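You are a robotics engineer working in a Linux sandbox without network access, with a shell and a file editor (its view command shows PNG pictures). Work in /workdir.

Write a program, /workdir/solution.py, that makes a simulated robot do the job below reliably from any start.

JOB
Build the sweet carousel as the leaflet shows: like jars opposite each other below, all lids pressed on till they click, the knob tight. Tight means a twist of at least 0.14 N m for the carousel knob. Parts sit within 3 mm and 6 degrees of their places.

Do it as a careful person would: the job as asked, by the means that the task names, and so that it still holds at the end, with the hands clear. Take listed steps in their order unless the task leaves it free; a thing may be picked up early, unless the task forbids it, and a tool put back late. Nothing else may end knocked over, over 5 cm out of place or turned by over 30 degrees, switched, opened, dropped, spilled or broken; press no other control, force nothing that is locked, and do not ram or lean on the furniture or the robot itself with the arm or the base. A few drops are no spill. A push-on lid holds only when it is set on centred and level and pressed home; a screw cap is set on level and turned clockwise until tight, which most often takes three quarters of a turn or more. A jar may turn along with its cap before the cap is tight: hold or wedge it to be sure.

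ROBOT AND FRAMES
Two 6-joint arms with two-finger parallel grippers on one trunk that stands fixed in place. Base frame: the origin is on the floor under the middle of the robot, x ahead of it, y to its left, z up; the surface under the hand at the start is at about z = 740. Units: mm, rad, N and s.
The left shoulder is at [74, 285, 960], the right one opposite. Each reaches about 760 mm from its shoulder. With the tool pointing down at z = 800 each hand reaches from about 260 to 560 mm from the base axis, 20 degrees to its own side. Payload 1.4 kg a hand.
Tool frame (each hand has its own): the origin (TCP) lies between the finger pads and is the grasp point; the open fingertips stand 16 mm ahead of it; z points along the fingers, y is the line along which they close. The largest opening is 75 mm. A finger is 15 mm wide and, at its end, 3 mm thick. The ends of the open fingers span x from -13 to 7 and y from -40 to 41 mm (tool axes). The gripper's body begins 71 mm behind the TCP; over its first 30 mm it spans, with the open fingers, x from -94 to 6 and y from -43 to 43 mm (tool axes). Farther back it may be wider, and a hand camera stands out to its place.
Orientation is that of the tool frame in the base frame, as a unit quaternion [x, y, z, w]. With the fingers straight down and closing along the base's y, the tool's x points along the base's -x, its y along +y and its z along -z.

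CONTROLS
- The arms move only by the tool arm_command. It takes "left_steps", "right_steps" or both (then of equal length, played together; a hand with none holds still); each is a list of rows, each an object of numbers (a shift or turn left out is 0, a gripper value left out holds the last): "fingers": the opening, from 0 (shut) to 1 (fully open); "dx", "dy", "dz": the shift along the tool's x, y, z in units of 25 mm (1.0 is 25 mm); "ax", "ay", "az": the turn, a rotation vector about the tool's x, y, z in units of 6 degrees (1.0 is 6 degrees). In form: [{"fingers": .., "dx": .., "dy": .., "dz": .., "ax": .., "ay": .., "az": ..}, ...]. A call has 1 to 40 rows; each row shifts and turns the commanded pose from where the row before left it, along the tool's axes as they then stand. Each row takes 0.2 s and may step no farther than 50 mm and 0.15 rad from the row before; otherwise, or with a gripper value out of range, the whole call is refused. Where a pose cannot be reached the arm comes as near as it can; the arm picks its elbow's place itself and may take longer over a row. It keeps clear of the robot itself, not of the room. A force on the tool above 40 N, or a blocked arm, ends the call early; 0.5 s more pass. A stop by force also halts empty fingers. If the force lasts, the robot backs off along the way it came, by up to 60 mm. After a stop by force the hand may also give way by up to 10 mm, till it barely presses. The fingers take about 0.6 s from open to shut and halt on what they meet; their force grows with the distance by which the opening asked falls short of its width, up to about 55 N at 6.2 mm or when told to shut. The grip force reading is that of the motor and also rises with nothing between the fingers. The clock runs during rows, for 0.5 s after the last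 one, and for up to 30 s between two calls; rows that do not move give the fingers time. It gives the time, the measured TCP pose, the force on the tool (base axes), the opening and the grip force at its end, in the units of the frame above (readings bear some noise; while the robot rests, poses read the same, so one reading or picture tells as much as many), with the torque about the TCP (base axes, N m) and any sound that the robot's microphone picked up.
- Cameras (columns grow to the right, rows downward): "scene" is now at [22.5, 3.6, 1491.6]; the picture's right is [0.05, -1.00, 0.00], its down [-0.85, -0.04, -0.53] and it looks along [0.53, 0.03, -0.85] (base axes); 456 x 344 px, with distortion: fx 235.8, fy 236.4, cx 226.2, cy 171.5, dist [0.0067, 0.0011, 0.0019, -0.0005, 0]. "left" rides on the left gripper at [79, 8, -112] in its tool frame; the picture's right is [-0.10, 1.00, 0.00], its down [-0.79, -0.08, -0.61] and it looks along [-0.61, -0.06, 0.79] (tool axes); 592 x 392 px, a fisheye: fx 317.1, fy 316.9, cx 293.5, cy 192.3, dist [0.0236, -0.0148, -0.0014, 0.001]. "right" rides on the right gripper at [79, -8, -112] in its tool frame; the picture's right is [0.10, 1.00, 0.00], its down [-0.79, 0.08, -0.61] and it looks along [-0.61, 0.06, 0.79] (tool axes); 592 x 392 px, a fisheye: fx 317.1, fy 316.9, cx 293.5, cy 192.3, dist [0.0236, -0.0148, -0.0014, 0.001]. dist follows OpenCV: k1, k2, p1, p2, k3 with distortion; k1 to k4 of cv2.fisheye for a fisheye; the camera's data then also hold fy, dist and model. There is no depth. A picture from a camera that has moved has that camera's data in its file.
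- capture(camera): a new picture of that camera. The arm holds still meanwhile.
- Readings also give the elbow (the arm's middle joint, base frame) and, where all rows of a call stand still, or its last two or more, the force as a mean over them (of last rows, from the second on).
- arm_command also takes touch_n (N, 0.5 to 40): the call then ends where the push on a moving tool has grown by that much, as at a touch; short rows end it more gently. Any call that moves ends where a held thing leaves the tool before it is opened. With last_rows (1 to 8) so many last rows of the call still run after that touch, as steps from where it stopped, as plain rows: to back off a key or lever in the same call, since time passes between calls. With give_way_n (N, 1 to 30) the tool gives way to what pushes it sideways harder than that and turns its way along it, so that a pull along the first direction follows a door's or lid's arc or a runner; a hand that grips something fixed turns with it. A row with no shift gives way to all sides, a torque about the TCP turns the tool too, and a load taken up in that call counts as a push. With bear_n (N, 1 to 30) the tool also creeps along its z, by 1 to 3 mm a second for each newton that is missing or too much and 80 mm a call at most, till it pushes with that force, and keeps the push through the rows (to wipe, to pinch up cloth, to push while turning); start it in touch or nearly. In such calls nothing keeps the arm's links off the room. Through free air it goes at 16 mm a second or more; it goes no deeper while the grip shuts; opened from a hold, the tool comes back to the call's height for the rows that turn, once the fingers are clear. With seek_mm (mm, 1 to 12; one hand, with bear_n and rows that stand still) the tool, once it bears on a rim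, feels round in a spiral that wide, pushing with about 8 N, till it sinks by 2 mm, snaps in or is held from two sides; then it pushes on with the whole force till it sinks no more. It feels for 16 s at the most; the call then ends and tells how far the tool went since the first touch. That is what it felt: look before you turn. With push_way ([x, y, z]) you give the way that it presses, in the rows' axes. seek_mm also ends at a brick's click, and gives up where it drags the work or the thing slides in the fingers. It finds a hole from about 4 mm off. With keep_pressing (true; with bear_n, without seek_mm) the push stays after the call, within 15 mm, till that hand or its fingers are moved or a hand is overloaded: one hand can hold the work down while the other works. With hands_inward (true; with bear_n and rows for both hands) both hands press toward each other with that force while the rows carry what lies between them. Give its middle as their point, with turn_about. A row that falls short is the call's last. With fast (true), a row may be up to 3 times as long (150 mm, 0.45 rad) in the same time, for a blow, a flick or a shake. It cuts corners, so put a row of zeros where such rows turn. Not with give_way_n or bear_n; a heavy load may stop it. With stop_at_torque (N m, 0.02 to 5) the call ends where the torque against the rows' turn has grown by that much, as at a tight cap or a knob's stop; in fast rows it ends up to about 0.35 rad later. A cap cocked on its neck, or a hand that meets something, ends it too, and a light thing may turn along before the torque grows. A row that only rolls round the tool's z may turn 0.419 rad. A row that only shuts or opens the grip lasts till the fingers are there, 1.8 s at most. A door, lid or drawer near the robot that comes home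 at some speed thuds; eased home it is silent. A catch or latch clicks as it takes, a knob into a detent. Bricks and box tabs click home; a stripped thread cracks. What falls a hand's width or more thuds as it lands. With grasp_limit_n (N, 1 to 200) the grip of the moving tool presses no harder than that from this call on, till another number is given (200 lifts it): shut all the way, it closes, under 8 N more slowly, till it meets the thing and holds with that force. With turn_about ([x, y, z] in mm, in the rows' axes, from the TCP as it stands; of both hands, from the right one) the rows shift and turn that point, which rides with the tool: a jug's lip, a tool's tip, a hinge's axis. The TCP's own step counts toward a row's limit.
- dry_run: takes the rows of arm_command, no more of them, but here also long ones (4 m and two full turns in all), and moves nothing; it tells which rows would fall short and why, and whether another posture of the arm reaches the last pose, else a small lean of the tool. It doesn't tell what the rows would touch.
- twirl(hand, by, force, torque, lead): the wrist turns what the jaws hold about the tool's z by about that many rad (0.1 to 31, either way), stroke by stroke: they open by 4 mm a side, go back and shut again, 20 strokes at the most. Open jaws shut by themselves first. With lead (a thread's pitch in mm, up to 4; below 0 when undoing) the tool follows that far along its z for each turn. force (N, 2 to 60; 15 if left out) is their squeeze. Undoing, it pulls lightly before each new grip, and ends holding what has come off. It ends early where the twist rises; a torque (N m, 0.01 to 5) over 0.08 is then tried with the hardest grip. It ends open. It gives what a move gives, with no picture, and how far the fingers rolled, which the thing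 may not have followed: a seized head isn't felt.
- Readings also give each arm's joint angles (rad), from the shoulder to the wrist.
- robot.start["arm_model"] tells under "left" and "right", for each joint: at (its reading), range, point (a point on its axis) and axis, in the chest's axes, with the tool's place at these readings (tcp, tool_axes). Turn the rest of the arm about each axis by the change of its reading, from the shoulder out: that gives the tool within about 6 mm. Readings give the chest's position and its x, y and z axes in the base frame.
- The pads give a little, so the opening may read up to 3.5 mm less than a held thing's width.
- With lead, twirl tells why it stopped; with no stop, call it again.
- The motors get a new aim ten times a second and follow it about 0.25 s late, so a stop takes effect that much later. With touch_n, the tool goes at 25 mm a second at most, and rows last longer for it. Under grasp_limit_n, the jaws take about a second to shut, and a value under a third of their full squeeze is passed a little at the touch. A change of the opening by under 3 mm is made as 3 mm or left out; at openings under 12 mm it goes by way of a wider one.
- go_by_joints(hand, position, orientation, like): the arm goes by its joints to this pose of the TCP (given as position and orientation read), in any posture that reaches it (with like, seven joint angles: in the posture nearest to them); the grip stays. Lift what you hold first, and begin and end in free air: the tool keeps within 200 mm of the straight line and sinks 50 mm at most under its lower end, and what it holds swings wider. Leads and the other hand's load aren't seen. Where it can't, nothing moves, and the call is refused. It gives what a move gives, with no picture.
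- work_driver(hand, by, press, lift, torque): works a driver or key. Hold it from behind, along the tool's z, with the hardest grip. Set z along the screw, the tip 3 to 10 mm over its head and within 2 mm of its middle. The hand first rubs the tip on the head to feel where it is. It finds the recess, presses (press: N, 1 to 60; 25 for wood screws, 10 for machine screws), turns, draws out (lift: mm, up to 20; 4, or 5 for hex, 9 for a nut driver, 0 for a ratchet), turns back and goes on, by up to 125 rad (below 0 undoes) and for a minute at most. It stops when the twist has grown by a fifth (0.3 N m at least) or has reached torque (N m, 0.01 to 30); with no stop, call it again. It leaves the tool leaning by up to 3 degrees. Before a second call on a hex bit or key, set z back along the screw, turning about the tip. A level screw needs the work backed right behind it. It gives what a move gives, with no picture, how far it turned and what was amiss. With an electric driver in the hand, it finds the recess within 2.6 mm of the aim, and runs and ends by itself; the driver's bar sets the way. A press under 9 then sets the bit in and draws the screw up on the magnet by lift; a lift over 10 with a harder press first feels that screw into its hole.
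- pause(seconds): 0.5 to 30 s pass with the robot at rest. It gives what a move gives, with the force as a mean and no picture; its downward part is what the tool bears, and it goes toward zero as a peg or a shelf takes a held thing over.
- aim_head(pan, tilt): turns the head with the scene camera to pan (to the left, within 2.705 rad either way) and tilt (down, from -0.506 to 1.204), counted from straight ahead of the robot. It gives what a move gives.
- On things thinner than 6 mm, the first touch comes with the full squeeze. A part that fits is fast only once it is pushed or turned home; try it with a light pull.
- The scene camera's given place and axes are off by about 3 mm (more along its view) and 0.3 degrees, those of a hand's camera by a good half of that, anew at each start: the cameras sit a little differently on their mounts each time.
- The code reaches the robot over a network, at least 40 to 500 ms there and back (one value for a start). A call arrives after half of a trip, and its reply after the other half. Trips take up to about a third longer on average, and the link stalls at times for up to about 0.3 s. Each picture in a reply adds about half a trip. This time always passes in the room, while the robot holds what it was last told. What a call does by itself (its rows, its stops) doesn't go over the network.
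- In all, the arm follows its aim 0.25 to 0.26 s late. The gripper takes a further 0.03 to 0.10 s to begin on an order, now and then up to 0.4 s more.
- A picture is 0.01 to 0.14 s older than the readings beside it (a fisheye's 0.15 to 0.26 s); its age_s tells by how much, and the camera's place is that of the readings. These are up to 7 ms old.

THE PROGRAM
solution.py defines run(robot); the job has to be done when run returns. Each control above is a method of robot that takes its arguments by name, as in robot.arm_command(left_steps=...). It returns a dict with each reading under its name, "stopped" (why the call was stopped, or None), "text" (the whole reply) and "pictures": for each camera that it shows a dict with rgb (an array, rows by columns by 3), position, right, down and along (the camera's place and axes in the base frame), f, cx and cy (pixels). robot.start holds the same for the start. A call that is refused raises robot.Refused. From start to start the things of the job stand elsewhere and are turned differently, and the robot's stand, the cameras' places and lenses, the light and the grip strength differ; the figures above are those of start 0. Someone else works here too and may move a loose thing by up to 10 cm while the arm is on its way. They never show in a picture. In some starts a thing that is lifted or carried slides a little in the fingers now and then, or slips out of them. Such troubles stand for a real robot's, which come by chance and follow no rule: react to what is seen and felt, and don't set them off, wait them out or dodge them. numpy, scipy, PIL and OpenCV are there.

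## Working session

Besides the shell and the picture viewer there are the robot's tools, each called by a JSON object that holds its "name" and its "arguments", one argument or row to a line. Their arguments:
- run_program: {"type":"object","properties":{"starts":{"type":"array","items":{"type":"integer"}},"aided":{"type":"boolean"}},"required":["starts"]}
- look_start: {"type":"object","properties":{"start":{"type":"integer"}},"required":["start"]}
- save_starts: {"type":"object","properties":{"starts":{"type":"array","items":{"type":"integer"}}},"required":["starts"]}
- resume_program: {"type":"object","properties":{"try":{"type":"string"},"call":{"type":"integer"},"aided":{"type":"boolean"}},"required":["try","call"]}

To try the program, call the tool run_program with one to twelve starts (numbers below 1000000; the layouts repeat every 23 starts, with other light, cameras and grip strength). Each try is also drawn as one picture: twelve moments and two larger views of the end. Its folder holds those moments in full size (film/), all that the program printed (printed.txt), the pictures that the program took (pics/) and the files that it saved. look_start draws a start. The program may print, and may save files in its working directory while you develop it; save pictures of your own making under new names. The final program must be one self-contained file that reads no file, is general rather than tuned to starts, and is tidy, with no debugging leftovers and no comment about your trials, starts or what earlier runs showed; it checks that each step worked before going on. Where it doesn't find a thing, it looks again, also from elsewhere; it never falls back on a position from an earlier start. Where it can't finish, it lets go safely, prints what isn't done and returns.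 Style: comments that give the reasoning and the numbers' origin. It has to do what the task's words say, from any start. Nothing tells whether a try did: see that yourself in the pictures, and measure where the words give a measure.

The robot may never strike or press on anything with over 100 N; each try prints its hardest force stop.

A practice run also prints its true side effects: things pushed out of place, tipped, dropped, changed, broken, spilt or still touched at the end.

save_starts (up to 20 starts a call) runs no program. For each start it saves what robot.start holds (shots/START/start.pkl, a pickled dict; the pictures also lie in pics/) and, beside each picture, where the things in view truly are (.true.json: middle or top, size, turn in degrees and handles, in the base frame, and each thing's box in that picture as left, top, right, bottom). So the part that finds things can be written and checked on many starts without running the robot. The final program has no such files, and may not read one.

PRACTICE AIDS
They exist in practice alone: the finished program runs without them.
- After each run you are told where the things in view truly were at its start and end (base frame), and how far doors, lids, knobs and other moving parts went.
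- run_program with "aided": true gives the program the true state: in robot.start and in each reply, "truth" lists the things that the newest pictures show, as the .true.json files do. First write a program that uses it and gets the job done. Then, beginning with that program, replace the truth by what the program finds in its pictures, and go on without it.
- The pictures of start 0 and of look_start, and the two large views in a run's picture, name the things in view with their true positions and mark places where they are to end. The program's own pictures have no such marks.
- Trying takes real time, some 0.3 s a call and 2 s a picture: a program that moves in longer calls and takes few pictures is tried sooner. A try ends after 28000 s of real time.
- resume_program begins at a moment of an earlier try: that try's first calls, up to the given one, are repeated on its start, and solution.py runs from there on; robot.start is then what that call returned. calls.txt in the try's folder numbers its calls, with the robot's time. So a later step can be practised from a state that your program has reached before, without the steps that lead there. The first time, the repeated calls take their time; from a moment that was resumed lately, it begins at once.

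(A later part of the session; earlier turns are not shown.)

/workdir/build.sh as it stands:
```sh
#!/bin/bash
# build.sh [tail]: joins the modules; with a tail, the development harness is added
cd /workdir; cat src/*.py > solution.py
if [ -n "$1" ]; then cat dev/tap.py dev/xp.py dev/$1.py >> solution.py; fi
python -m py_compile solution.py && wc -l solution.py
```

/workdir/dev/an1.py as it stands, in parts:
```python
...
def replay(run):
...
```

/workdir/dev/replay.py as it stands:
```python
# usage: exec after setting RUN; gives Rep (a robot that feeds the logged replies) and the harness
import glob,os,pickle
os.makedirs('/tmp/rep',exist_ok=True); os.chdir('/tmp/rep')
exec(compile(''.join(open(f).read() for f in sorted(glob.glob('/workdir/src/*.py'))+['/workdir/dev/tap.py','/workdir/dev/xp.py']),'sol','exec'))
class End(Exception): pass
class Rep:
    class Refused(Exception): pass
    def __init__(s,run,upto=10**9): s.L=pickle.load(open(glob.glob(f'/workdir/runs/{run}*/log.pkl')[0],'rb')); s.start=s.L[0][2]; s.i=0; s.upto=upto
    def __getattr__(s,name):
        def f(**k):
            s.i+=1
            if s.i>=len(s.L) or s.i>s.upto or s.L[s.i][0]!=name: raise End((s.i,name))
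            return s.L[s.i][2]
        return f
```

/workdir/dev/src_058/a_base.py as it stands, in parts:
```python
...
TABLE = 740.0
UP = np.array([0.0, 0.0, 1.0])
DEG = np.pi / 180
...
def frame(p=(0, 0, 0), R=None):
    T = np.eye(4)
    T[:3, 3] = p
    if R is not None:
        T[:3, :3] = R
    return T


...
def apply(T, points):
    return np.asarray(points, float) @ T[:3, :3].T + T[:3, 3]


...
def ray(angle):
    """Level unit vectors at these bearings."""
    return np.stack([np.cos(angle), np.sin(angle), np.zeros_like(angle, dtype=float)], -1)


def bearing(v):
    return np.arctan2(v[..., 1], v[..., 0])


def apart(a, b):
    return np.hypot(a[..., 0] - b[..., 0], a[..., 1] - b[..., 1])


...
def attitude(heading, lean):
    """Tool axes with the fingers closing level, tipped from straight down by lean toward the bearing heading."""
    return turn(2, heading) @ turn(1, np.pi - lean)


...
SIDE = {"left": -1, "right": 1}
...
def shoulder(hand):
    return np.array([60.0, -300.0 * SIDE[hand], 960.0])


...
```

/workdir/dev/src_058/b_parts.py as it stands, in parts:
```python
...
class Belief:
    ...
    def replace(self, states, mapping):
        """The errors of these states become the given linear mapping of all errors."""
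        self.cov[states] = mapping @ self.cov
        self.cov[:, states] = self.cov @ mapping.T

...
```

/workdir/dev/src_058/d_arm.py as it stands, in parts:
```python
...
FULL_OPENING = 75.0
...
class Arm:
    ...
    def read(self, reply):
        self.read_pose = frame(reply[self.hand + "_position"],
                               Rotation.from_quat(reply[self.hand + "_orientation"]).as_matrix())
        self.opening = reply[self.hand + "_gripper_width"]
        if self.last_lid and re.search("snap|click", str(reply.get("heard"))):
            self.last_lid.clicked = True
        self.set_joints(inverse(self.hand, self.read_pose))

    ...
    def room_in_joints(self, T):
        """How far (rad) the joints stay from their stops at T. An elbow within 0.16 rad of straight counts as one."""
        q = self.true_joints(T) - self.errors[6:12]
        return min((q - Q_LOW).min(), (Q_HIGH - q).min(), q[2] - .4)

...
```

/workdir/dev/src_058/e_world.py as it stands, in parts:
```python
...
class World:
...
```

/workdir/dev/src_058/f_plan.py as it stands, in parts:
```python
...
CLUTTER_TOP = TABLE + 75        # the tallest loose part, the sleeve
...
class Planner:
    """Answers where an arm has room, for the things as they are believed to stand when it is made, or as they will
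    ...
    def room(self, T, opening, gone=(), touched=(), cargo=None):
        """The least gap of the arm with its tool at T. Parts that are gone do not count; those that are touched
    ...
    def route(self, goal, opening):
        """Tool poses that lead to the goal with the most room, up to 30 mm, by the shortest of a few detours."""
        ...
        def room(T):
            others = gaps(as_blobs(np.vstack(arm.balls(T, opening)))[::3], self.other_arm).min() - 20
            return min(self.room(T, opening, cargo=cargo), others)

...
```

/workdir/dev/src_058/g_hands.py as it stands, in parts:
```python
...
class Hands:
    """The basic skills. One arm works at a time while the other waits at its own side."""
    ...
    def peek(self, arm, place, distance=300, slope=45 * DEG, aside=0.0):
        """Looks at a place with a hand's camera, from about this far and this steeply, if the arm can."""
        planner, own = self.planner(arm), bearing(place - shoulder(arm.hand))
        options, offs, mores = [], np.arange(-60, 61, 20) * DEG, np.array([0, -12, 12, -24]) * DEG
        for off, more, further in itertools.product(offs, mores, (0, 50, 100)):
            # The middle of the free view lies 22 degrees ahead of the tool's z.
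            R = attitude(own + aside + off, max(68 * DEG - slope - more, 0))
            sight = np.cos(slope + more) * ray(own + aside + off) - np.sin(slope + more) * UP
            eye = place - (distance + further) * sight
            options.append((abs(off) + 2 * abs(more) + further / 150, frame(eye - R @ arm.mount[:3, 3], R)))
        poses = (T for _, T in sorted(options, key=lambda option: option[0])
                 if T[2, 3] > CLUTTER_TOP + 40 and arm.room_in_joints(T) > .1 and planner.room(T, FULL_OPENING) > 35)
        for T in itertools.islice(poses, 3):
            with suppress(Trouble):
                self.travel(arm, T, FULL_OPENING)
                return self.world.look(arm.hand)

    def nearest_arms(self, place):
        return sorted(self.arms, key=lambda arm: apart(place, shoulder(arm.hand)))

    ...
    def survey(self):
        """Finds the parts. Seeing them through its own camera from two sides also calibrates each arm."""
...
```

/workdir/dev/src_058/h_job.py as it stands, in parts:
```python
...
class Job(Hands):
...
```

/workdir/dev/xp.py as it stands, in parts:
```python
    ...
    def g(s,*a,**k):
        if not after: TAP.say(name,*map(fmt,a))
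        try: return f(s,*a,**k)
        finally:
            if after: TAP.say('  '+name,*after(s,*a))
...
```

```bash
cd /workdir && cat > dev/pk.py <<'E'
import sys
exec(open('/workdir/dev/replay.py').read())
World.look=_look
class TAP:
    say=staticmethod(lambda *a:0)
P=builtins.print
np.set_printoptions(precision=1,suppress=True)
class Got(Exception): pass
def stop(s,part,aside): raise Got(s,part)
Hands.peek_at=stop
R=Rep('062_start1017'); j=Job(R)
try: j.survey()
except Got as g: part=g.args[1]
P(R.i,part.name,part.place(),[(T[:2,3],bearing(T[:3,0])/DEG) for T in j.world.easels])
place=part.place()
for arm in j.arms:
    planner=j.planner(arm); own=bearing(place-shoulder(arm.hand)); slope=55*DEG
    P(arm.hand)
    for further in (0,50,100,150,200,250):
      for more in np.array([12,0,-12,-24])*DEG:
        row=[]
        for off in np.arange(-60,61,20)*DEG:
            Rm=attitude(own+off,max(68*DEG-slope-more,0)); sight=np.cos(slope+more)*ray(own+off)-np.sin(slope+more)*UP
            eye=place-(260+further)*sight; T=frame(eye-Rm@arm.mount[:3,3],Rm)
            row.append('  low' if T[2,3]<=CLUTTER_TOP+40 else '  jnt' if arm.room_in_joints(T)<=.1 else '%5d'%planner.room(T,FULL_OPENING))
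        P(further,'%3d'%round((slope+more)/DEG),*row)
E
OMP_NUM_THREADS=1 python dev/pk.py; grep -n "peek" src/*.py | cut -c1-150
```

```text
14 lemon jar [764.6 122.4 740. ] [(array([ 839.3, -141.1]), np.float64(4.215607257366371)), (array([786.8, 427.4]), np.float64(179.21560725736637))]
left
0  67   jnt   jnt   jnt   jnt   jnt   jnt   jnt
0  55   jnt   jnt   jnt   jnt   jnt   jnt   jnt
0  43   low   low   low   low   low   low   low
0  31   low   low   low   low   low   low   low
50  67   jnt   jnt   jnt   jnt   jnt   jnt   jnt
50  55   jnt   jnt   jnt   jnt   jnt   jnt   jnt
50  43   jnt   jnt   jnt   jnt   jnt   jnt   jnt
50  31   jnt   jnt    22   -13    -8   jnt   jnt
100  67   jnt   jnt   jnt   jnt   jnt   jnt   jnt
100  55   jnt   jnt   jnt   jnt   jnt   jnt   jnt
100  43   jnt   jnt   jnt   jnt   jnt   jnt   jnt
100  31   jnt   jnt    24     0    -4   jnt   jnt
150  67   jnt   jnt   jnt   jnt   jnt   jnt   jnt
150  55   jnt   jnt   jnt   jnt   jnt   jnt   jnt
150  43   jnt   jnt   jnt     5   jnt   jnt   jnt
150  31   jnt    34    52    19    14   jnt   jnt
200  67   jnt   jnt   jnt   jnt   jnt   jnt   jnt
200  55   jnt   jnt   jnt   jnt   jnt   jnt   jnt
200  43   jnt   jnt    60    23   jnt   jnt   jnt
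200  31   jnt    57    90    59    56   jnt   jnt
250  67   jnt   jnt   jnt   jnt   jnt   jnt   jnt
250  55   jnt   jnt   jnt   jnt   jnt   jnt   jnt
250  43   jnt   jnt   100    71    69   jnt   jnt
250  31   jnt    84   132   103   100   jnt   jnt
right
0  67   jnt   jnt   jnt   jnt   jnt   jnt   jnt
0  55   jnt   jnt   jnt   jnt   jnt   jnt   jnt
0  43   low   low   low   low   low   low   low
0  31   low   low   low   low   low   low   low
50  67   jnt   jnt   jnt   jnt   jnt   jnt   jnt
50  55   jnt   jnt   jnt   jnt   jnt   jnt   jnt
50  43   jnt   jnt   jnt   jnt   jnt   jnt   jnt
50  31   jnt   jnt   jnt   jnt   jnt   jnt   jnt
100  67   jnt   jnt   jnt   jnt   jnt   jnt   jnt
100  55   jnt   jnt   jnt   jnt   jnt   jnt   jnt
100  43   jnt   jnt   jnt   jnt   jnt   jnt   jnt
100  31   jnt   jnt   jnt   jnt   jnt   jnt   jnt
150  67   jnt   jnt   jnt   jnt   jnt   jnt   jnt
150  55   jnt   jnt   jnt   jnt   jnt   jnt   jnt
150  43   jnt   jnt   jnt   jnt   jnt   jnt   jnt
150  31   jnt   jnt   jnt    60   jnt   jnt   jnt
200  67   jnt   jnt   jnt   jnt   jnt   jnt   jnt
200  55   jnt   jnt   jnt   jnt   jnt   jnt   jnt
200  43   jnt   jnt   jnt   jnt   jnt   jnt   jnt
200  31   jnt   jnt    60    99   111   jnt   jnt
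250  67   jnt   jnt   jnt   jnt   jnt   jnt   jnt
250  55   jnt   jnt   jnt   jnt   jnt   jnt   jnt
250  43   jnt   jnt   jnt   jnt   jnt   jnt   jnt
250  31   jnt   jnt   104   140   138   jnt   jnt
src/g_hands.py:56:    def peek(self, arm, place, distance=300, slope=45 * DEG, aside=0.0):
src/g_hands.py:76:    def peek_at(self, part, aside):
src/g_hands.py:77:        return self.peek(self.nearest_arms(part.place())[0], part.place(), 260, 55 * DEG, aside)
src/g_hands.py:85:                yield self.peek_at(part, aside)
src/g_hands.py:93:                yield self.peek(arm, np.r_[place[:2], TABLE], 330, 55 * DEG)
src/g_hands.py:119:                        self.peek_at(part, aside)
src/g_hands.py:134:                shot = self.peek(arm, place, 330, slope, aside)
src/g_hands.py:351:                shot = self.peek(arm, middle, 220, 35 * DEG, view)
src/h_job.py:98:            self.peek(arm, part.place())
src/h_job.py:280:                self.peek(arm, tier.place(), 280, 45 * DEG, aside)
```

```bash
cd /workdir && cat src/f_plan.py | sed -n 1,175p
```

```text
# ---------------------------------------------------------------- planning

CLUTTER_TOP = TABLE + 75        # the tallest loose part, the sleeve
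STRETCH = 72 * DEG              # as a lean, it stands for the hold that reaches farthest
TABLE_BLOB = blob((0, 0, 0), 1e4, TABLE)
# The robot's plate as a row of discs with two small ones for its corners, the arms' bases and the head's mast.
ROBOT_BLOBS = np.array([blob((PLATE[0] - 108, y, 0), 110, PLATE[2])
                        for y in np.linspace(108 - PLATE[1], PLATE[1] - 108, 13)]
                       + [blob((PLATE[0] - 18, side * (PLATE[1] - 18), 0), 24, PLATE[2]) for side in (1, -1)]
                       + [blob(shoulder(hand) + [0, y, -100], 58, 45) for hand in SIDE for y in (-45, 45)]
                       + [blob(shoulder(hand), 66, 45) for hand in SIDE] + [blob((-20, 0, 1200), 50, 400)])
# The room that each tier takes up with its jars: radius, bottom and top above the table.
LADEN_TIERS = {"large tier": (98, 43, 122), "small tier": (82, 148, 215)}


def part_blobs(part, T):
    blobs, slant = [], np.sin(tilt(T))
    for radius, bottom, top in part.kind.solids:
        # A tipped cylinder is cut into slices that, seen from above, are no longer than its radius.
        n = 1 + int((top - bottom) * slant / radius)
        half = (top - bottom) / n / 2
        blobs += [blob(apply(T, [0, 0, bottom + (2 * i + 1) * half]), radius, half * abs(T[2, 2]) + radius * slant)
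                  for i in range(n)]
    return blobs


def as_blobs(balls):
    return np.c_[balls[:, :3], np.zeros((len(balls), 2)), balls[:, 3]]


def fingertip_pose(point, heading, lean):
    R = attitude(heading, lean)
    return frame(point - R @ FINGERTIP, R)


def grasp_pose(place, kind, heading, lean):
    """The tool pose that holds a part standing at this place."""
    radius, usual, highest = kind.grip
    # The camera's middle is 156 mm from the fingertips, and level with them at a lean of 60 degrees. As it sinks,
    # the grip moves up to keep it 25 mm above the table, or at least 20.5.
    stretched = lean == STRETCH
    lean = min(lean, 60 * DEG - np.arcsin(max((TABLE + 20.5 - place[2] - highest) / 156, -1)))
    # The pad lies ahead of the fingertips' corner by half a fingertip when the tool points down, and evenly about it
    # at 45 degrees. Where no more lean is to be had, the last bit of reach comes from pinching short of the middle.
    ahead = -radius / 3 if stretched else 7.5 * (lean / (45 * DEG) - 1)
    height = np.clip(TABLE + 25 - 156 * np.sin(60 * DEG - lean) - place[2], usual, highest)
    # Tipped backward, the other corner of the 15 mm wide fingertips is the lowest.
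    height += 15 * np.sin(max(-lean, 0))
    return fingertip_pose(place + height * UP + ahead * ray(heading), heading, lean)


def usual_hold(kind, lean):
    """A part's pose in the tool after it was taken from the table with this lean."""
    return invert(grasp_pose(TABLE * UP, kind, 0.0, lean)) @ frame(TABLE * UP)


def side_hold(kind, lean):
    """The pose in the tool of a part taken while it lies. lean: that of the hand when the part is upright again.
    The middle of the pads is on its axis, as near its top as it can be gripped."""
    R = attitude(0, lean)
    return invert(frame((kind.grip[2] + 2) * UP - R @ [-1, 0, 10], R))


def resting(kind, hold, tip):
    """A stand-in for a hold, which is upright when the part is tipped away from the wrist by this angle."""
    return hold @ frame(R=turn(2, heading_of(invert(hold)))) @ invert(tipped(kind, tip))


def tool_for(hold, place, heading):
    """The tool pose, at this heading, that stands a part with this pose in the tool upright at a place."""
    R = level(frame(R=attitude(heading, 0)) @ hold)[:3, :3] @ hold[:3, :3].T
    R = turn(2, heading - heading_of(R)) @ R
    return frame(place - R @ hold[:3, 3], R)


def heading_of(T):
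    return bearing(T[:3, 1]) - np.pi / 2


def open_width(kind, spare=11):
    return min(FULL_OPENING, 2 * (kind.grip[0] + spare))


def hover_height(kind):
    """How far above its hold the hand waits: fingertips over the part's top, and far enough for an even descent."""
    return max(25, kind.height - kind.grip[1] + 8)


def hovering(kind, T):
    """Where the hand waits to take a part at T. With the steep lean that far parts need, it also stands up to 8 mm
    back, so that the elbow has a clear way to move as the hand comes down, and its friction a known side."""
    back = np.interp(np.pi - tilt(T), (45 * DEG, 55 * DEG), (0, 8))
    return shifted(T, hover_height(kind) * UP - back * ray(heading_of(T)))


class Planner:
    """Answers where an arm has room, for the things as they are believed to stand when it is made, or as they will
    stand by the time that the leaflet calls for the kind named until."""

    def __init__(self, world, arm, until="washer"):
        self.arm, self.easel_room = arm, world.easel_room
        other = next(a for a in world.arms.values() if a is not arm)
        built = list(KINDS)[1:list(KINDS).index(until)]
        # A lid that has clicked is one piece with its jar.
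        entries = [(part.parent if part.clicked else part, b) for part in world.parts
                   if part.chain()[-1].parent is not arm and not (part.name in built and world.loose(part))
                   for b in part_blobs(part, part.pose())]
        entries += [(None, blob(foot.place() + (bottom + top) / 2 * UP, radius, (top - bottom) / 2))
                    for name, (radius, bottom, top) in LADEN_TIERS.items() if name in built
                    for foot in world.named("foot")]
        entries += [("table", TABLE_BLOB)] + [(None, b) for b in ROBOT_BLOBS]
        self.owners, self.blobs = [owner for owner, _ in entries], np.array([b for _, b in entries])
        self.other_arm = as_blobs(np.vstack(other.balls(other.pose(), other.opening)))[::2]

    def but(self, spared):
        return self.blobs[[not any(owner is s for s in spared) for owner in self.owners]]

    def blobs_at(self, T, opening):
        """The fingers, and the rest of the hand and forearm. The upper arm starts on the robot, so it is left out."""
        fingers, rest = self.arm.balls(T, opening)
        return as_blobs(fingers), as_blobs(rest[:-4])

    def room(self, T, opening, gone=(), touched=(), cargo=None):
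        """The least gap of the arm with its tool at T. Parts that are gone do not count; those that are touched
        count for the arm but not for its fingers. cargo is a held part with its pose in the tool."""
        fingers, rest = self.blobs_at(T, opening)
        least = min(gaps(fingers, self.but((*gone, *touched))).min(), gaps(rest, self.but(gone)).min(),
                    self.easel_room(np.vstack([fingers, rest])).min())
        if gaps(rest, ROBOT_BLOBS).min() < 70:
            # The robot refuses poses in which, by its own readings, the hand comes within about 12 mm of it.
            as_read = self.blobs_at(forward(self.arm.hand, self.arm.joints_for(T))[0], opening)
            least = min(least, gaps(np.vstack(as_read), ROBOT_BLOBS).min() - 12)
        if cargo:
            load = np.array(part_blobs(cargo[0], T @ cargo[1]))
            least = min(least, gaps(load, self.but(gone)).min(), self.easel_room(load).min())
        return least

    def strain(self, poses, opening, **spared):
        """A cost for standing at all of these poses: it grows as gaps and joint ranges run out; inf if they do."""
        joints = min(self.arm.room_in_joints(T) for T in poses)
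        if joints < .05:
            return np.inf
        room = min(self.room(T, opening, **spared) for T in poses)
        # Reaching far across the robot's front takes the arm close by the other one.
        across = max(0, SIDE[self.arm.hand] * bearing(poses[0][:3, 3] - shoulder(self.arm.hand)) - 50 * DEG)
        shaky = max(self.arm.shakiness(T) for T in poses)
        return np.inf if room < 2 else .05 / joints + (8 / min(room, 25)) ** 2 + (across / (12 * DEG)) ** 2 + shaky

    def best_heading(self, place, poses_at, opening, aside=0.0, **spared):
        """The least strain and its heading. The arm likes to work in its own plane, unless it is to turn aside."""
        own = bearing(place - shoulder(self.arm.hand)) + aside
        best = np.inf, own
        for off in np.outer([0, 7, 14, 22, 31, 41, 52, 65, 80, 100], [DEG, -DEG]).ravel()[1:]:
            if .6 * off ** 2 < best[0]:
                best = min(best, (.6 * off ** 2 + self.strain(poses_at(own + off), opening, **spared), own + off))
        return best

    def pick(self, part, lean, place=None, gone=()):
        """The least strain of taking a part (from another place, if given) with this lean, and the heading for it."""
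        gone, place = (gone, part.place()) if place is None else ((part,), place)

        def poses(heading):
            T = grasp_pose(place, part.kind, heading, lean)
            return [T, hovering(part.kind, T)]

        # Nothing else may stand where the fingers pass as they shut.
        openings = open_width(part.kind, 7), 0
        strain, heading = self.best_heading(place, poses, openings, touched=(part, "table"), gone=gone)
        return strain + 2 * (lean == STRETCH), heading

    def setting(self, part, hold, seat):
        """The least strain of setting a part into a seat, the heading for it, and the height from which the part
        must slide down by itself: on the spindle, the gripper's body stops the hand early."""
```

```bash
cd /workdir && cat dev/ed.py | head -20; PYTHONPATH=dev python - <<'E'
p='src/g_hands.py'; s=open(p).read()
a='''        for off, more, further in itertools.product(offs, mores, (0, 50, 100)):
'''
b='''        for off, more, further in itertools.product(offs, mores, range(0, 301, 50)):
'''
assert s.count(a)==1; s=s.replace(a,b)
a='''            options.append((abs(off) + 2 * abs(more) + further / 150, frame(eye - R @ arm.mount[:3, 3], R)))
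'''
b='''            # Standing well back is the last resort, for places at the end of the arm's reach or behind the spindle.
            cost = abs(off) + 2 * abs(more) + further / 150 + 3 * (further > 100)
            options.append((cost, frame(eye - R @ arm.mount[:3, 3], R)))
'''
assert s.count(a)==1; s=s.replace(a,b)
a='''        return self.peek(self.nearest_arms(part.place())[0], part.place(), 260, 55 * DEG, aside)
'''
b='''        return any(self.peek(arm, part.place(), 260, 55 * DEG, aside) for arm in self.nearest_arms(part.place()))
'''
assert s.count(a)==1; s=s.replace(a,b)
open(p,'w').write(s)
E
cat > dev/pk2.py <<'E'
import sys,time
exec(open('/workdir/dev/replay.py').read())
World.look=_look
class TAP:
    say=staticmethod(lambda *a:0)
P=builtins.print
class Got(Exception): pass
def stop(s,part,aside): raise Got(s,part)
Hands.peek_at=stop
R=Rep('062_start1017'); j=Job(R)
try: j.survey()
except Got as g: pass
class Go(Exception): pass
def travel(s,arm,T,o): s.planner(arm).route(T,o); raise Go(T)
Hands.travel=travel
for until in ('washer','blue lid'):
    Hands.planner=lambda s,arm,*u:Planner(s.world,arm,until)
    P(until); t=time.time()
    for x in range(860,150,-70):
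        row=[]
        for y in range(700,-701,-100):
            place=np.array([x,y,TABLE*1.]); r='  .  '
            if min(apart(place,shoulder(h)) for h in SIDE)<800:
                r='  X  '
                for arm in j.nearest_arms(place):
                    try: j.peek(arm,place,260,55*DEG,0)
                    except Go as g:
                        eye=apply(g.args[0],arm.mount[:3,3]); r='%s%3d '%(arm.hand[0],np.linalg.norm(eye-place)); break
            row.append(r)
        P(x,*row)
    P(time.time()-t)
E
OMP_NUM_THREADS=1 timeout 550 python dev/pk2.py
```

```text
def sub(f,a,b):
    f='/workdir/'+f; s=open(f).read(); assert s.count(a)==1,(f,a,s.count(a)); open(f,'w').write(s.replace(a,b))
def span(f,a,b,new):
    f='/workdir/'+f; s=open(f).read(); i=s.index(a); j=s.index(b,i) if b else len(s); open(f,'w').write(s[:i]+new+s[j:])
washer
860   .     .     .     .     .     .     .     .     .     .     .     .     .     .     .  
790   .   l360  l310  l310  l310  l310  l510  l409  r310  r360  r360  r310  r310  r360    .  
720 l310  l310  l360  l310  l310  l310  l360  l310  r360  r310  r310  r310  r360  r310  r310 
650 l310  l310  l310  l360  l310  l360  l360  l360  r310  r360  r310  r360  r310  r310  r310 
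580 l310  l360  l259  l259  l259  l360  l360  l360  r260  r259  r260  r260  r260  r360  r310 
510 l360  l259  l259  l259  l259  l259  l310  l259  r260  r260  r260  r260  r260  r260  r360 
440 l259  l259  l259  l259  l259  l259  l310  l259  r260  r260  r260  r260  r260  r260  r260 
370 l259  l259  l259  l259  l259  l259  l259  l259  r260  r260  r260  r260  r260  r260  r260 
300 l259  l259  l259  l260  l259  l260  l259  l259  r260  r260  r260  r260  r260  r260  r260 
230 l259  l259  l260  l259  r360  l360  l309  l360  r310  r360  l360  r260  r260  r260  r260 
160 l259  l259  l360  r360  r360  r360  l360  l360  r360  l360  l360  l460  r360  r260  r260 
52.48321008682251
blue lid
860   .     .     .     .     .     .     .     .     .     .     .     .     .     .     .  
790   .   l360  l310  l310  l310  l510  l510  l509  r310  r310  r310  r310  r310  r360    .  
720 l310  l310  l360  l310  l310  l360  l510  l510  r360  r310  r310  r310  r360  r310  r310 
650 l310  l310  l310  l360  l310  l360  l460  l360  r310  r360  r310  r360  r310  r310  r310 
580 l310  l360  l259  l259  l360  l360  l360  l360  r260  r259  r260  r260  r260  r360  r310 
510 l360  l259  l259  l259  l310  l360  l360  l360  r260  r260  r260  r260  r260  r260  r360 
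440 l259  l259  l259  l259  l259  l259  l310  l259  r260  r260  r260  r260  r260  r260  r260 
370 l259  l259  l259  l259  l259  l259  l259  l259  r260  r260  r260  r260  r260  r260  r260 
300 l259  l259  l259  l260  l259  l260  l259  l259  r260  r260  r260  r260  r260  r260  r260 
230 l259  l259  l260  l259  r360  l360  l309  l360  r310  r360  l360  r260  r260  r260  r260 
160 l259  l259  l360  r360  r360  r360  l360  l360  r360  l360  l360  l460  r360  r260  r260 
38.65747380256653
```

```bash
cd /workdir && ./build.sh t8 && cp -r src dev/src_063
```

```text
2740 solution.py
```

{"name": "run_program", "arguments": {
  "starts": [1017,1040,1063,1001,1021,1022],
  "aided": true
}}

```text
start 1017: the program ran to its end; ended at 1484 s after 628 calls; force stops 0; side effects: none; picture: runs/063_start1017/film.png
truly, at the start (base frame, mm): carousel foot middle [577.0, 131.0, 850.0], turned -85.0 degrees; nylon washer middle [541.0, 268.0, 744.0], turned -108.0 degrees; large carousel tier middle [500.0, 548.0, 755.0], turned -11.0 degrees; lemon drop jar middle [760.0, 120.0, 774.0], turned 173.0 degrees; grape drop jar middle [651.0, -133.0, 774.0], turned -84.0 degrees; lemon drop jar middle [508.0, -308.0, 774.0], turned -53.0 degrees; grape drop jar middle [648.0, -284.0, 774.0], turned -95.0 degrees; small carousel tier middle [415.0, 325.0, 770.0], turned -88.0 degrees; mint drop jar middle [567.0, -2.0, 768.0], turned -101.0 degrees; mint drop jar middle [407.0, -258.0, 768.0], turned -152.0 degrees; mint drop jar middle [526.0, -198.0, 768.0], turned -174.0 degrees; spindle sleeve middle [610.0, -70.0, 777.0], turned -144.0 degrees; large jar lid middle [429.0, -133.0, 747.0], turned 130.0 degrees; large jar lid middle [331.0, -61.0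, 747.0], turned -70.0 degrees; large jar lid middle [328.0, 25.0, 747.0], turned -174.0 degrees; large jar lid middle [404.0, 35.0, 747.0], turned -12.0 degrees
truly, at the end (base frame, mm): large carousel tier middle [580.0, 127.0, 798.0], turned -56.0 degrees; lemon drop jar middle [592.0, 190.0, 820.0], turned 167.0 degrees; lemon drop jar middle [568.0, 66.0, 820.0], turned 36.0 degrees; grape drop jar middle [518.0, 141.0, 820.0], turned -20.0 degrees; small carousel tier middle [580.0, 128.0, 918.0], turned 51.0 degrees; mint drop jar middle [549.0, 171.0, 919.0], turned 123.0 degrees; mint drop jar middle [560.0, 79.0, 919.0], turned -51.0 degrees; mint drop jar middle [633.0, 132.0, 919.0], turned 11.0 degrees; large jar lid middle [567.0, 66.0, 854.0], turned -101.0 degrees; large jar lid middle [592.0, 190.0, 853.0], turned 176.0 degrees; large jar lid middle [518.0, 141.0, 853.0], turned 107.0 degrees; small jar lid middle [560.0, 80.0, 948.0], turned 53.0 degrees; small jar lid middle [549.0, 171.0, 946.0], turned 160.0 degrees; small jar lid middle [633.0, 132.0, 947.0], turned 7.0 degrees; carousel knob middle [579.0, 128.0, 965.0], turned -65.0 degrees
628 1484s end

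start 1040: the program ran to its end; ended at 1661 s after 680 calls; force stops 0; side effects: none; picture: runs/063_start1040/film.png
truly, at the start (base frame, mm): carousel foot middle [577.0, 131.0, 850.0], turned -85.0 degrees; nylon washer middle [541.0, 268.0, 744.0], turned -108.0 degrees; large carousel tier middle [500.0, 548.0, 755.0], turned -11.0 degrees; lemon drop jar middle [760.0, 120.0, 774.0], turned 173.0 degrees; grape drop jar middle [651.0, -133.0, 774.0], turned -84.0 degrees; lemon drop jar middle [508.0, -308.0, 774.0], turned -53.0 degrees; grape drop jar middle [648.0, -284.0, 774.0], turned -95.0 degrees; small carousel tier middle [415.0, 325.0, 770.0], turned -88.0 degrees; mint drop jar middle [567.0, -2.0, 768.0], turned -101.0 degrees; mint drop jar middle [407.0, -258.0, 768.0], turned -152.0 degrees; mint drop jar middle [526.0, -198.0, 768.0], turned -174.0 degrees; spindle sleeve middle [610.0, -70.0, 777.0], turned -144.0 degrees; large jar lid middle [429.0, -133.0, 747.0], turned 130.0 degrees; large jar lid middle [331.0, -61.0, 747.0], turned -70.0 degrees; large jar lid middle [328.0, 25.0, 747.0], turned -174.0 degrees; large jar lid middle [404.0, 35.0, 747.0], turned -12.0 degrees
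truly, at the end (base frame, mm): carousel foot middle [577.0, 131.0, 850.0], turned -85.0 degrees; large carousel tier middle [578.0, 131.0, 798.0], turned -59.0 degrees; lemon drop jar middle [594.0, 192.0, 820.0], turned 170.0 degrees; lemon drop jar middle [562.0, 70.0, 820.0], turned 38.0 degrees; grape drop jar middle [517.0, 147.0, 820.0], turned -28.0 degrees; small carousel tier middle [578.0, 131.0, 918.0], turned 19.0 degrees; mint drop jar middle [534.0, 103.0, 919.0], turned -134.0 degrees; mint drop jar middle [575.0, 183.0, 919.0], turned 165.0 degrees; mint drop jar middle [625.0, 109.0, 920.0], turned 48.0 degrees; large jar lid middle [561.0, 70.0, 853.0], turned -100.0 degrees; large jar lid middle [517.0, 147.0, 853.0], turned -49.0 degrees; small jar lid middle [625.0, 109.0, 947.0], turned -147.0 degrees; small jar lid middle [534.0, 103.0, 946.0], turned -74.0 degrees; small jar lid middle [575.0, 183.0, 946.0], turned 171.0 degrees; carousel knob middle [577.0, 131.0, 965.0], turned -65.0 degrees
478 1189s Trying again, as the left arm was stopped: stopped in row 7 (left hand): the held thing left the tool; the commanded pose is now the measured one.
517 1291s Once more, as the mint jar catches on its way down.
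546 1363s Trying again, as the right arm was stopped: stopped in row 5 (right hand): the held thing left the tool; the commanded pose is now the measured one.
680 1661s end

start 1063: the program ran to its end; ended at 1585 s after 649 calls; force stops 0; side effects: none; picture: runs/063_start1063/film.png
truly, at the start (base frame, mm): carousel foot middle [577.0, 131.0, 850.0], turned -85.0 degrees; nylon washer middle [541.0, 268.0, 744.0], turned -108.0 degrees; large carousel tier middle [500.0, 548.0, 755.0], turned -11.0 degrees; lemon drop jar middle [760.0, 120.0, 774.0], turned 173.0 degrees; grape drop jar middle [651.0, -133.0, 774.0], turned -84.0 degrees; lemon drop jar middle [508.0, -308.0, 774.0], turned -53.0 degrees; grape drop jar middle [648.0, -284.0, 774.0], turned -95.0 degrees; small carousel tier middle [415.0, 325.0, 770.0], turned -88.0 degrees; mint drop jar middle [567.0, -2.0, 768.0], turned -101.0 degrees; mint drop jar middle [407.0, -258.0, 768.0], turned -152.0 degrees; mint drop jar middle [526.0, -198.0, 768.0], turned -174.0 degrees; spindle sleeve middle [610.0, -70.0, 777.0], turned -144.0 degrees; large jar lid middle [429.0, -133.0, 747.0], turned 130.0 degrees; large jar lid middle [331.0, -61.0, 747.0], turned -70.0 degrees; large jar lid middle [328.0, 25.0, 747.0], turned -174.0 degrees; large jar lid middle [404.0, 35.0, 747.0], turned -12.0 degrees
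truly, at the end (base frame, mm): large carousel tier middle [578.0, 131.0, 798.0], turned -61.0 degrees; lemon drop jar middle [595.0, 191.0, 820.0], turned 162.0 degrees; lemon drop jar middle [560.0, 70.0, 820.0], turned 34.0 degrees; grape drop jar middle [517.0, 148.0, 820.0], turned -28.0 degrees; small carousel tier middle [578.0, 131.0, 918.0], turned 91.0 degrees; mint drop jar middle [528.0, 144.0, 919.0], turned -121.0 degrees; mint drop jar middle [592.0, 81.0, 919.0], turned 53.0 degrees; mint drop jar middle [613.0, 169.0, 919.0], turned 97.0 degrees; large jar lid middle [560.0, 70.0, 853.0], turned -102.0 degrees; large jar lid middle [595.0, 191.0, 853.0], turned -118.0 degrees; large jar lid middle [517.0, 148.0, 853.0], turned 104.0 degrees; small jar lid middle [592.0, 81.0, 947.0], turned 160.0 degrees; small jar lid middle [528.0, 144.0, 946.0], turned -62.0 degrees; small jar lid middle [613.0, 169.0, 946.0], turned 90.0 degrees; carousel knob middle [577.0, 131.0, 965.0], turned -65.0 degrees
649 1584s end

start 1001: the program ran to its end; ended at 1416 s after 626 calls; force stops 0; side effects: none; picture: runs/063_start1001/film.png
truly, at the start (base frame, mm): carousel foot middle [547.0, 164.0, 850.0], turned -93.0 degrees; nylon washer middle [553.0, -79.0, 744.0], turned -2.0 degrees; large carousel tier middle [523.0, 490.0, 755.0], turned -82.0 degrees; lemon drop jar middle [615.0, 28.0, 774.0], turned -83.0 degrees; grape drop jar middle [526.0, 6.0, 774.0], turned -178.0 degrees; lemon drop jar middle [380.0, -214.0, 774.0], turned -170.0 degrees; grape drop jar middle [605.0, -159.0, 774.0], turned 70.0 degrees; small carousel tier middle [359.0, 303.0, 770.0], turned -93.0 degrees; mint drop jar middle [290.0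, 12.0, 768.0], turned 94.0 degrees; mint drop jar middle [525.0, -244.0, 768.0], turned -79.0 degrees; mint drop jar middle [508.0, -164.0, 768.0], turned -160.0 degrees; spindle sleeve middle [688.0, 172.0, 777.0], turned -43.0 degrees; large jar lid middle [436.0, 39.0, 747.0], turned 39.0 degrees; large jar lid middle [401.0, 165.0, 747.0], turned -108.0 degrees; large jar lid middle [400.0, -48.0, 747.0], turned -95.0 degrees; large jar lid middle [614.0, -257.0, 747.0], turned -163.0 degrees
truly, at the end (base frame, mm): large carousel tier middle [548.0, 164.0, 798.0], turned -148.0 degrees; lemon drop jar middle [562.0, 226.0, 820.0], turned -137.0 degrees; grape drop jar middle [487.0, 179.0, 820.0], turned -143.0 degrees; lemon drop jar middle [533.0, 101.0, 820.0], turned -100.0 degrees; small carousel tier middle [548.0, 165.0, 918.0], turned -26.0 degrees; mint drop jar middle [566.0, 116.0, 919.0], turned -85.0 degrees; mint drop jar middle [582.0, 206.0, 920.0], turned -161.0 degrees; mint drop jar middle [497.0, 175.0, 919.0], turned -48.0 degrees; large jar lid middle [533.0, 101.0, 853.0], turned 148.0 degrees; large jar lid middle [487.0, 179.0, 853.0], turned 9.0 degrees; large jar lid middle [562.0, 226.0, 854.0], turned 111.0 degrees; small jar lid middle [566.0, 116.0, 946.0], turned -42.0 degrees; small jar lid middle [497.0, 175.0, 946.0], turned 112.0 degrees; small jar lid middle [582.0, 206.0, 947.0], turned 148.0 degrees; carousel knob middle [547.0, 164.0, 965.0], turned -95.0 degrees
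626 1416s end

start 1021: the program ran to its end; ended at 1386 s after 598 calls; force stops 0; side effects: none; picture: runs/063_start1021/film.png
truly, at the start (base frame, mm): carousel foot middle [553.0, 153.0, 850.0], turned -89.0 degrees; nylon washer middle [547.0, 353.0, 744.0], turned -149.0 degrees; large carousel tier middle [414.0, 558.0, 755.0], turned -88.0 degrees; lemon drop jar middle [593.0, 0.0, 774.0], turned -111.0 degrees; grape drop jar middle [604.0, -90.0, 774.0], turned -83.0 degrees; lemon drop jar middle [523.0, -102.0, 774.0], turned 1.0 degrees; grape drop jar middle [489.0, -341.0, 774.0], turned -4.0 degrees; small carousel tier middle [420.0, 348.0, 770.0], turned -92.0 degrees; mint drop jar middle [423.0, 25.0, 768.0], turned 37.0 degrees; mint drop jar middle [357.0, 137.0, 768.0], turned 81.0 degrees; mint drop jar middle [538.0, -240.0, 768.0], turned 36.0 degrees; spindle sleeve middle [321.0, 27.0, 777.0], turned -162.0 degrees; large jar lid middle [373.0, -216.0, 747.0], turned 98.0 degrees; large jar lid middle [313.0, -307.0, 747.0], turned -35.0 degrees; large jar lid middle [366.0, -71.0, 747.0], turned 124.0 degrees; large jar lid middle [399.0, -283.0, 747.0], turned -91.0 degrees
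truly, at the end (base frame, mm): large carousel tier middle [554.0, 153.0, 798.0], turned -148.0 degrees; grape drop jar middle [569.0, 214.0, 821.0], turned -84.0 degrees; lemon drop jar middle [492.0, 167.0, 820.0], turned 29.0 degrees; grape drop jar middle [538.0, 91.0, 820.0], turned 91.0 degrees; small carousel tier middle [554.0, 154.0, 918.0], turned -25.0 degrees; mint drop jar middle [573.0, 105.0, 919.0], turned -151.0 degrees; mint drop jar middle [502.0, 164.0, 919.0], turned 168.0 degrees; mint drop jar middle [588.0, 194.0, 920.0], turned -41.0 degrees; large jar lid middle [492.0, 167.0, 853.0], turned 16.0 degrees; large jar lid middle [538.0, 91.0, 853.0], turned -120.0 degrees; large jar lid middle [569.0, 214.0, 854.0], turned -169.0 degrees; small jar lid middle [502.0, 164.0, 946.0], turned 110.0 degrees; small jar lid middle [572.0, 104.0, 946.0], turned -29.0 degrees; small jar lid middle [588.0, 194.0, 947.0], turned -117.0 degrees; carousel knob middle [553.0, 153.0, 965.0], turned -7.0 degrees
598 1386s end

start 1022: the program ran to its end; ended at 1377 s after 588 calls; force stops 0; side effects: none; picture: runs/063_start1022/film.png
truly, at the start (base frame, mm): carousel foot middle [470.0, 50.0, 850.0], turned -90.0 degrees; nylon washer middle [315.0, 95.0, 744.0], turned 76.0 degrees; large carousel tier middle [422.0, 396.0, 755.0], turned -73.0 degrees; lemon drop jar middle [555.0, -83.0, 774.0], turned -97.0 degrees; grape drop jar middle [424.0, -413.0, 774.0], turned -140.0 degrees; lemon drop jar middle [493.0, -260.0, 774.0], turned 6.0 degrees; grape drop jar middle [455.0, -76.0, 774.0], turned -101.0 degrees; small carousel tier middle [325.0, 218.0, 770.0], turned -90.0 degrees; mint drop jar middle [431.0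, -168.0, 768.0], turned 91.0 degrees; mint drop jar middle [672.0, 60.0, 768.0], turned 70.0 degrees; mint drop jar middle [563.0, -388.0, 768.0], turned -35.0 degrees; spindle sleeve middle [301.0, -12.0, 777.0], turned -123.0 degrees; large jar lid middle [222.0, 29.0, 747.0], turned 54.0 degrees; large jar lid middle [252.0, -234.0, 747.0], turned -116.0 degrees; large jar lid middle [376.0, -324.0, 747.0], turned -178.0 degrees; large jar lid middle [282.0, -120.0, 747.0], turned -10.0 degrees
truly, at the end (base frame, mm): carousel foot middle [470.0, 50.0, 850.0], turned -90.0 degrees; large carousel tier middle [471.0, 50.0, 798.0], turned -84.0 degrees; lemon drop jar middle [511.0, 99.0, 821.0], turned 104.0 degrees; grape drop jar middle [520.0, 11.0, 820.0], turned -80.0 degrees; lemon drop jar middle [431.0, -1.0, 820.0], turned -27.0 degrees; grape drop jar middle [421.0, 89.0, 820.0], turned 111.0 degrees; small carousel tier middle [471.0, 50.0, 918.0], turned -87.0 degrees; mint drop jar middle [455.0, 100.0, 920.0], turned 101.0 degrees; mint drop jar middle [523.0, 41.0, 919.0], turned -92.0 degrees; mint drop jar middle [437.0, 11.0, 919.0], turned 11.0 degrees; spindle sleeve middle [470.0, 50.0, 850.0], turned -133.0 degrees; large jar lid middle [431.0, -1.0, 853.0], turned -168.0 degrees; large jar lid middle [421.0, 88.0, 854.0], turned 86.0 degrees; large jar lid middle [511.0, 99.0, 854.0], turned 64.0 degrees; small jar lid middle [455.0, 100.0, 947.0], turned -22.0 degrees; small jar lid middle [523.0, 41.0, 947.0], turned -85.0 degrees
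20 74s Trying again, as the left arm was stopped: stopped in row 1 (left hand): the held thing left the tool; the commanded pose is now the measured one.
588 1377s end
```

```bash
cd /workdir && ./build.sh && cp solution.py dev/safe_063.py && diff dev/safe_058.py solution.py; awk 'length>120' solution.py | wc -l
```

```text
2627 solution.py
1763c1763
<         for off, more, further in itertools.product(offs, mores, (0, 50, 100)):
---
>         for off, more, further in itertools.product(offs, mores, range(0, 301, 50)):
1768c1768,1770
<             options.append((abs(off) + 2 * abs(more) + further / 150, frame(eye - R @ arm.mount[:3, 3], R)))
---
>             # Standing well back is the last resort, for places at the end of the arm's reach or behind the spindle.
>             cost = abs(off) + 2 * abs(more) + further / 150 + 3 * (further > 100)
>             options.append((cost, frame(eye - R @ arm.mount[:3, 3], R)))
1780c1782
<         return self.peek(self.nearest_arms(part.place())[0], part.place(), 260, 55 * DEG, aside)
---
>         return any(self.peek(arm, part.place(), 260, 55 * DEG, aside) for arm in self.nearest_arms(part.place()))
0
```

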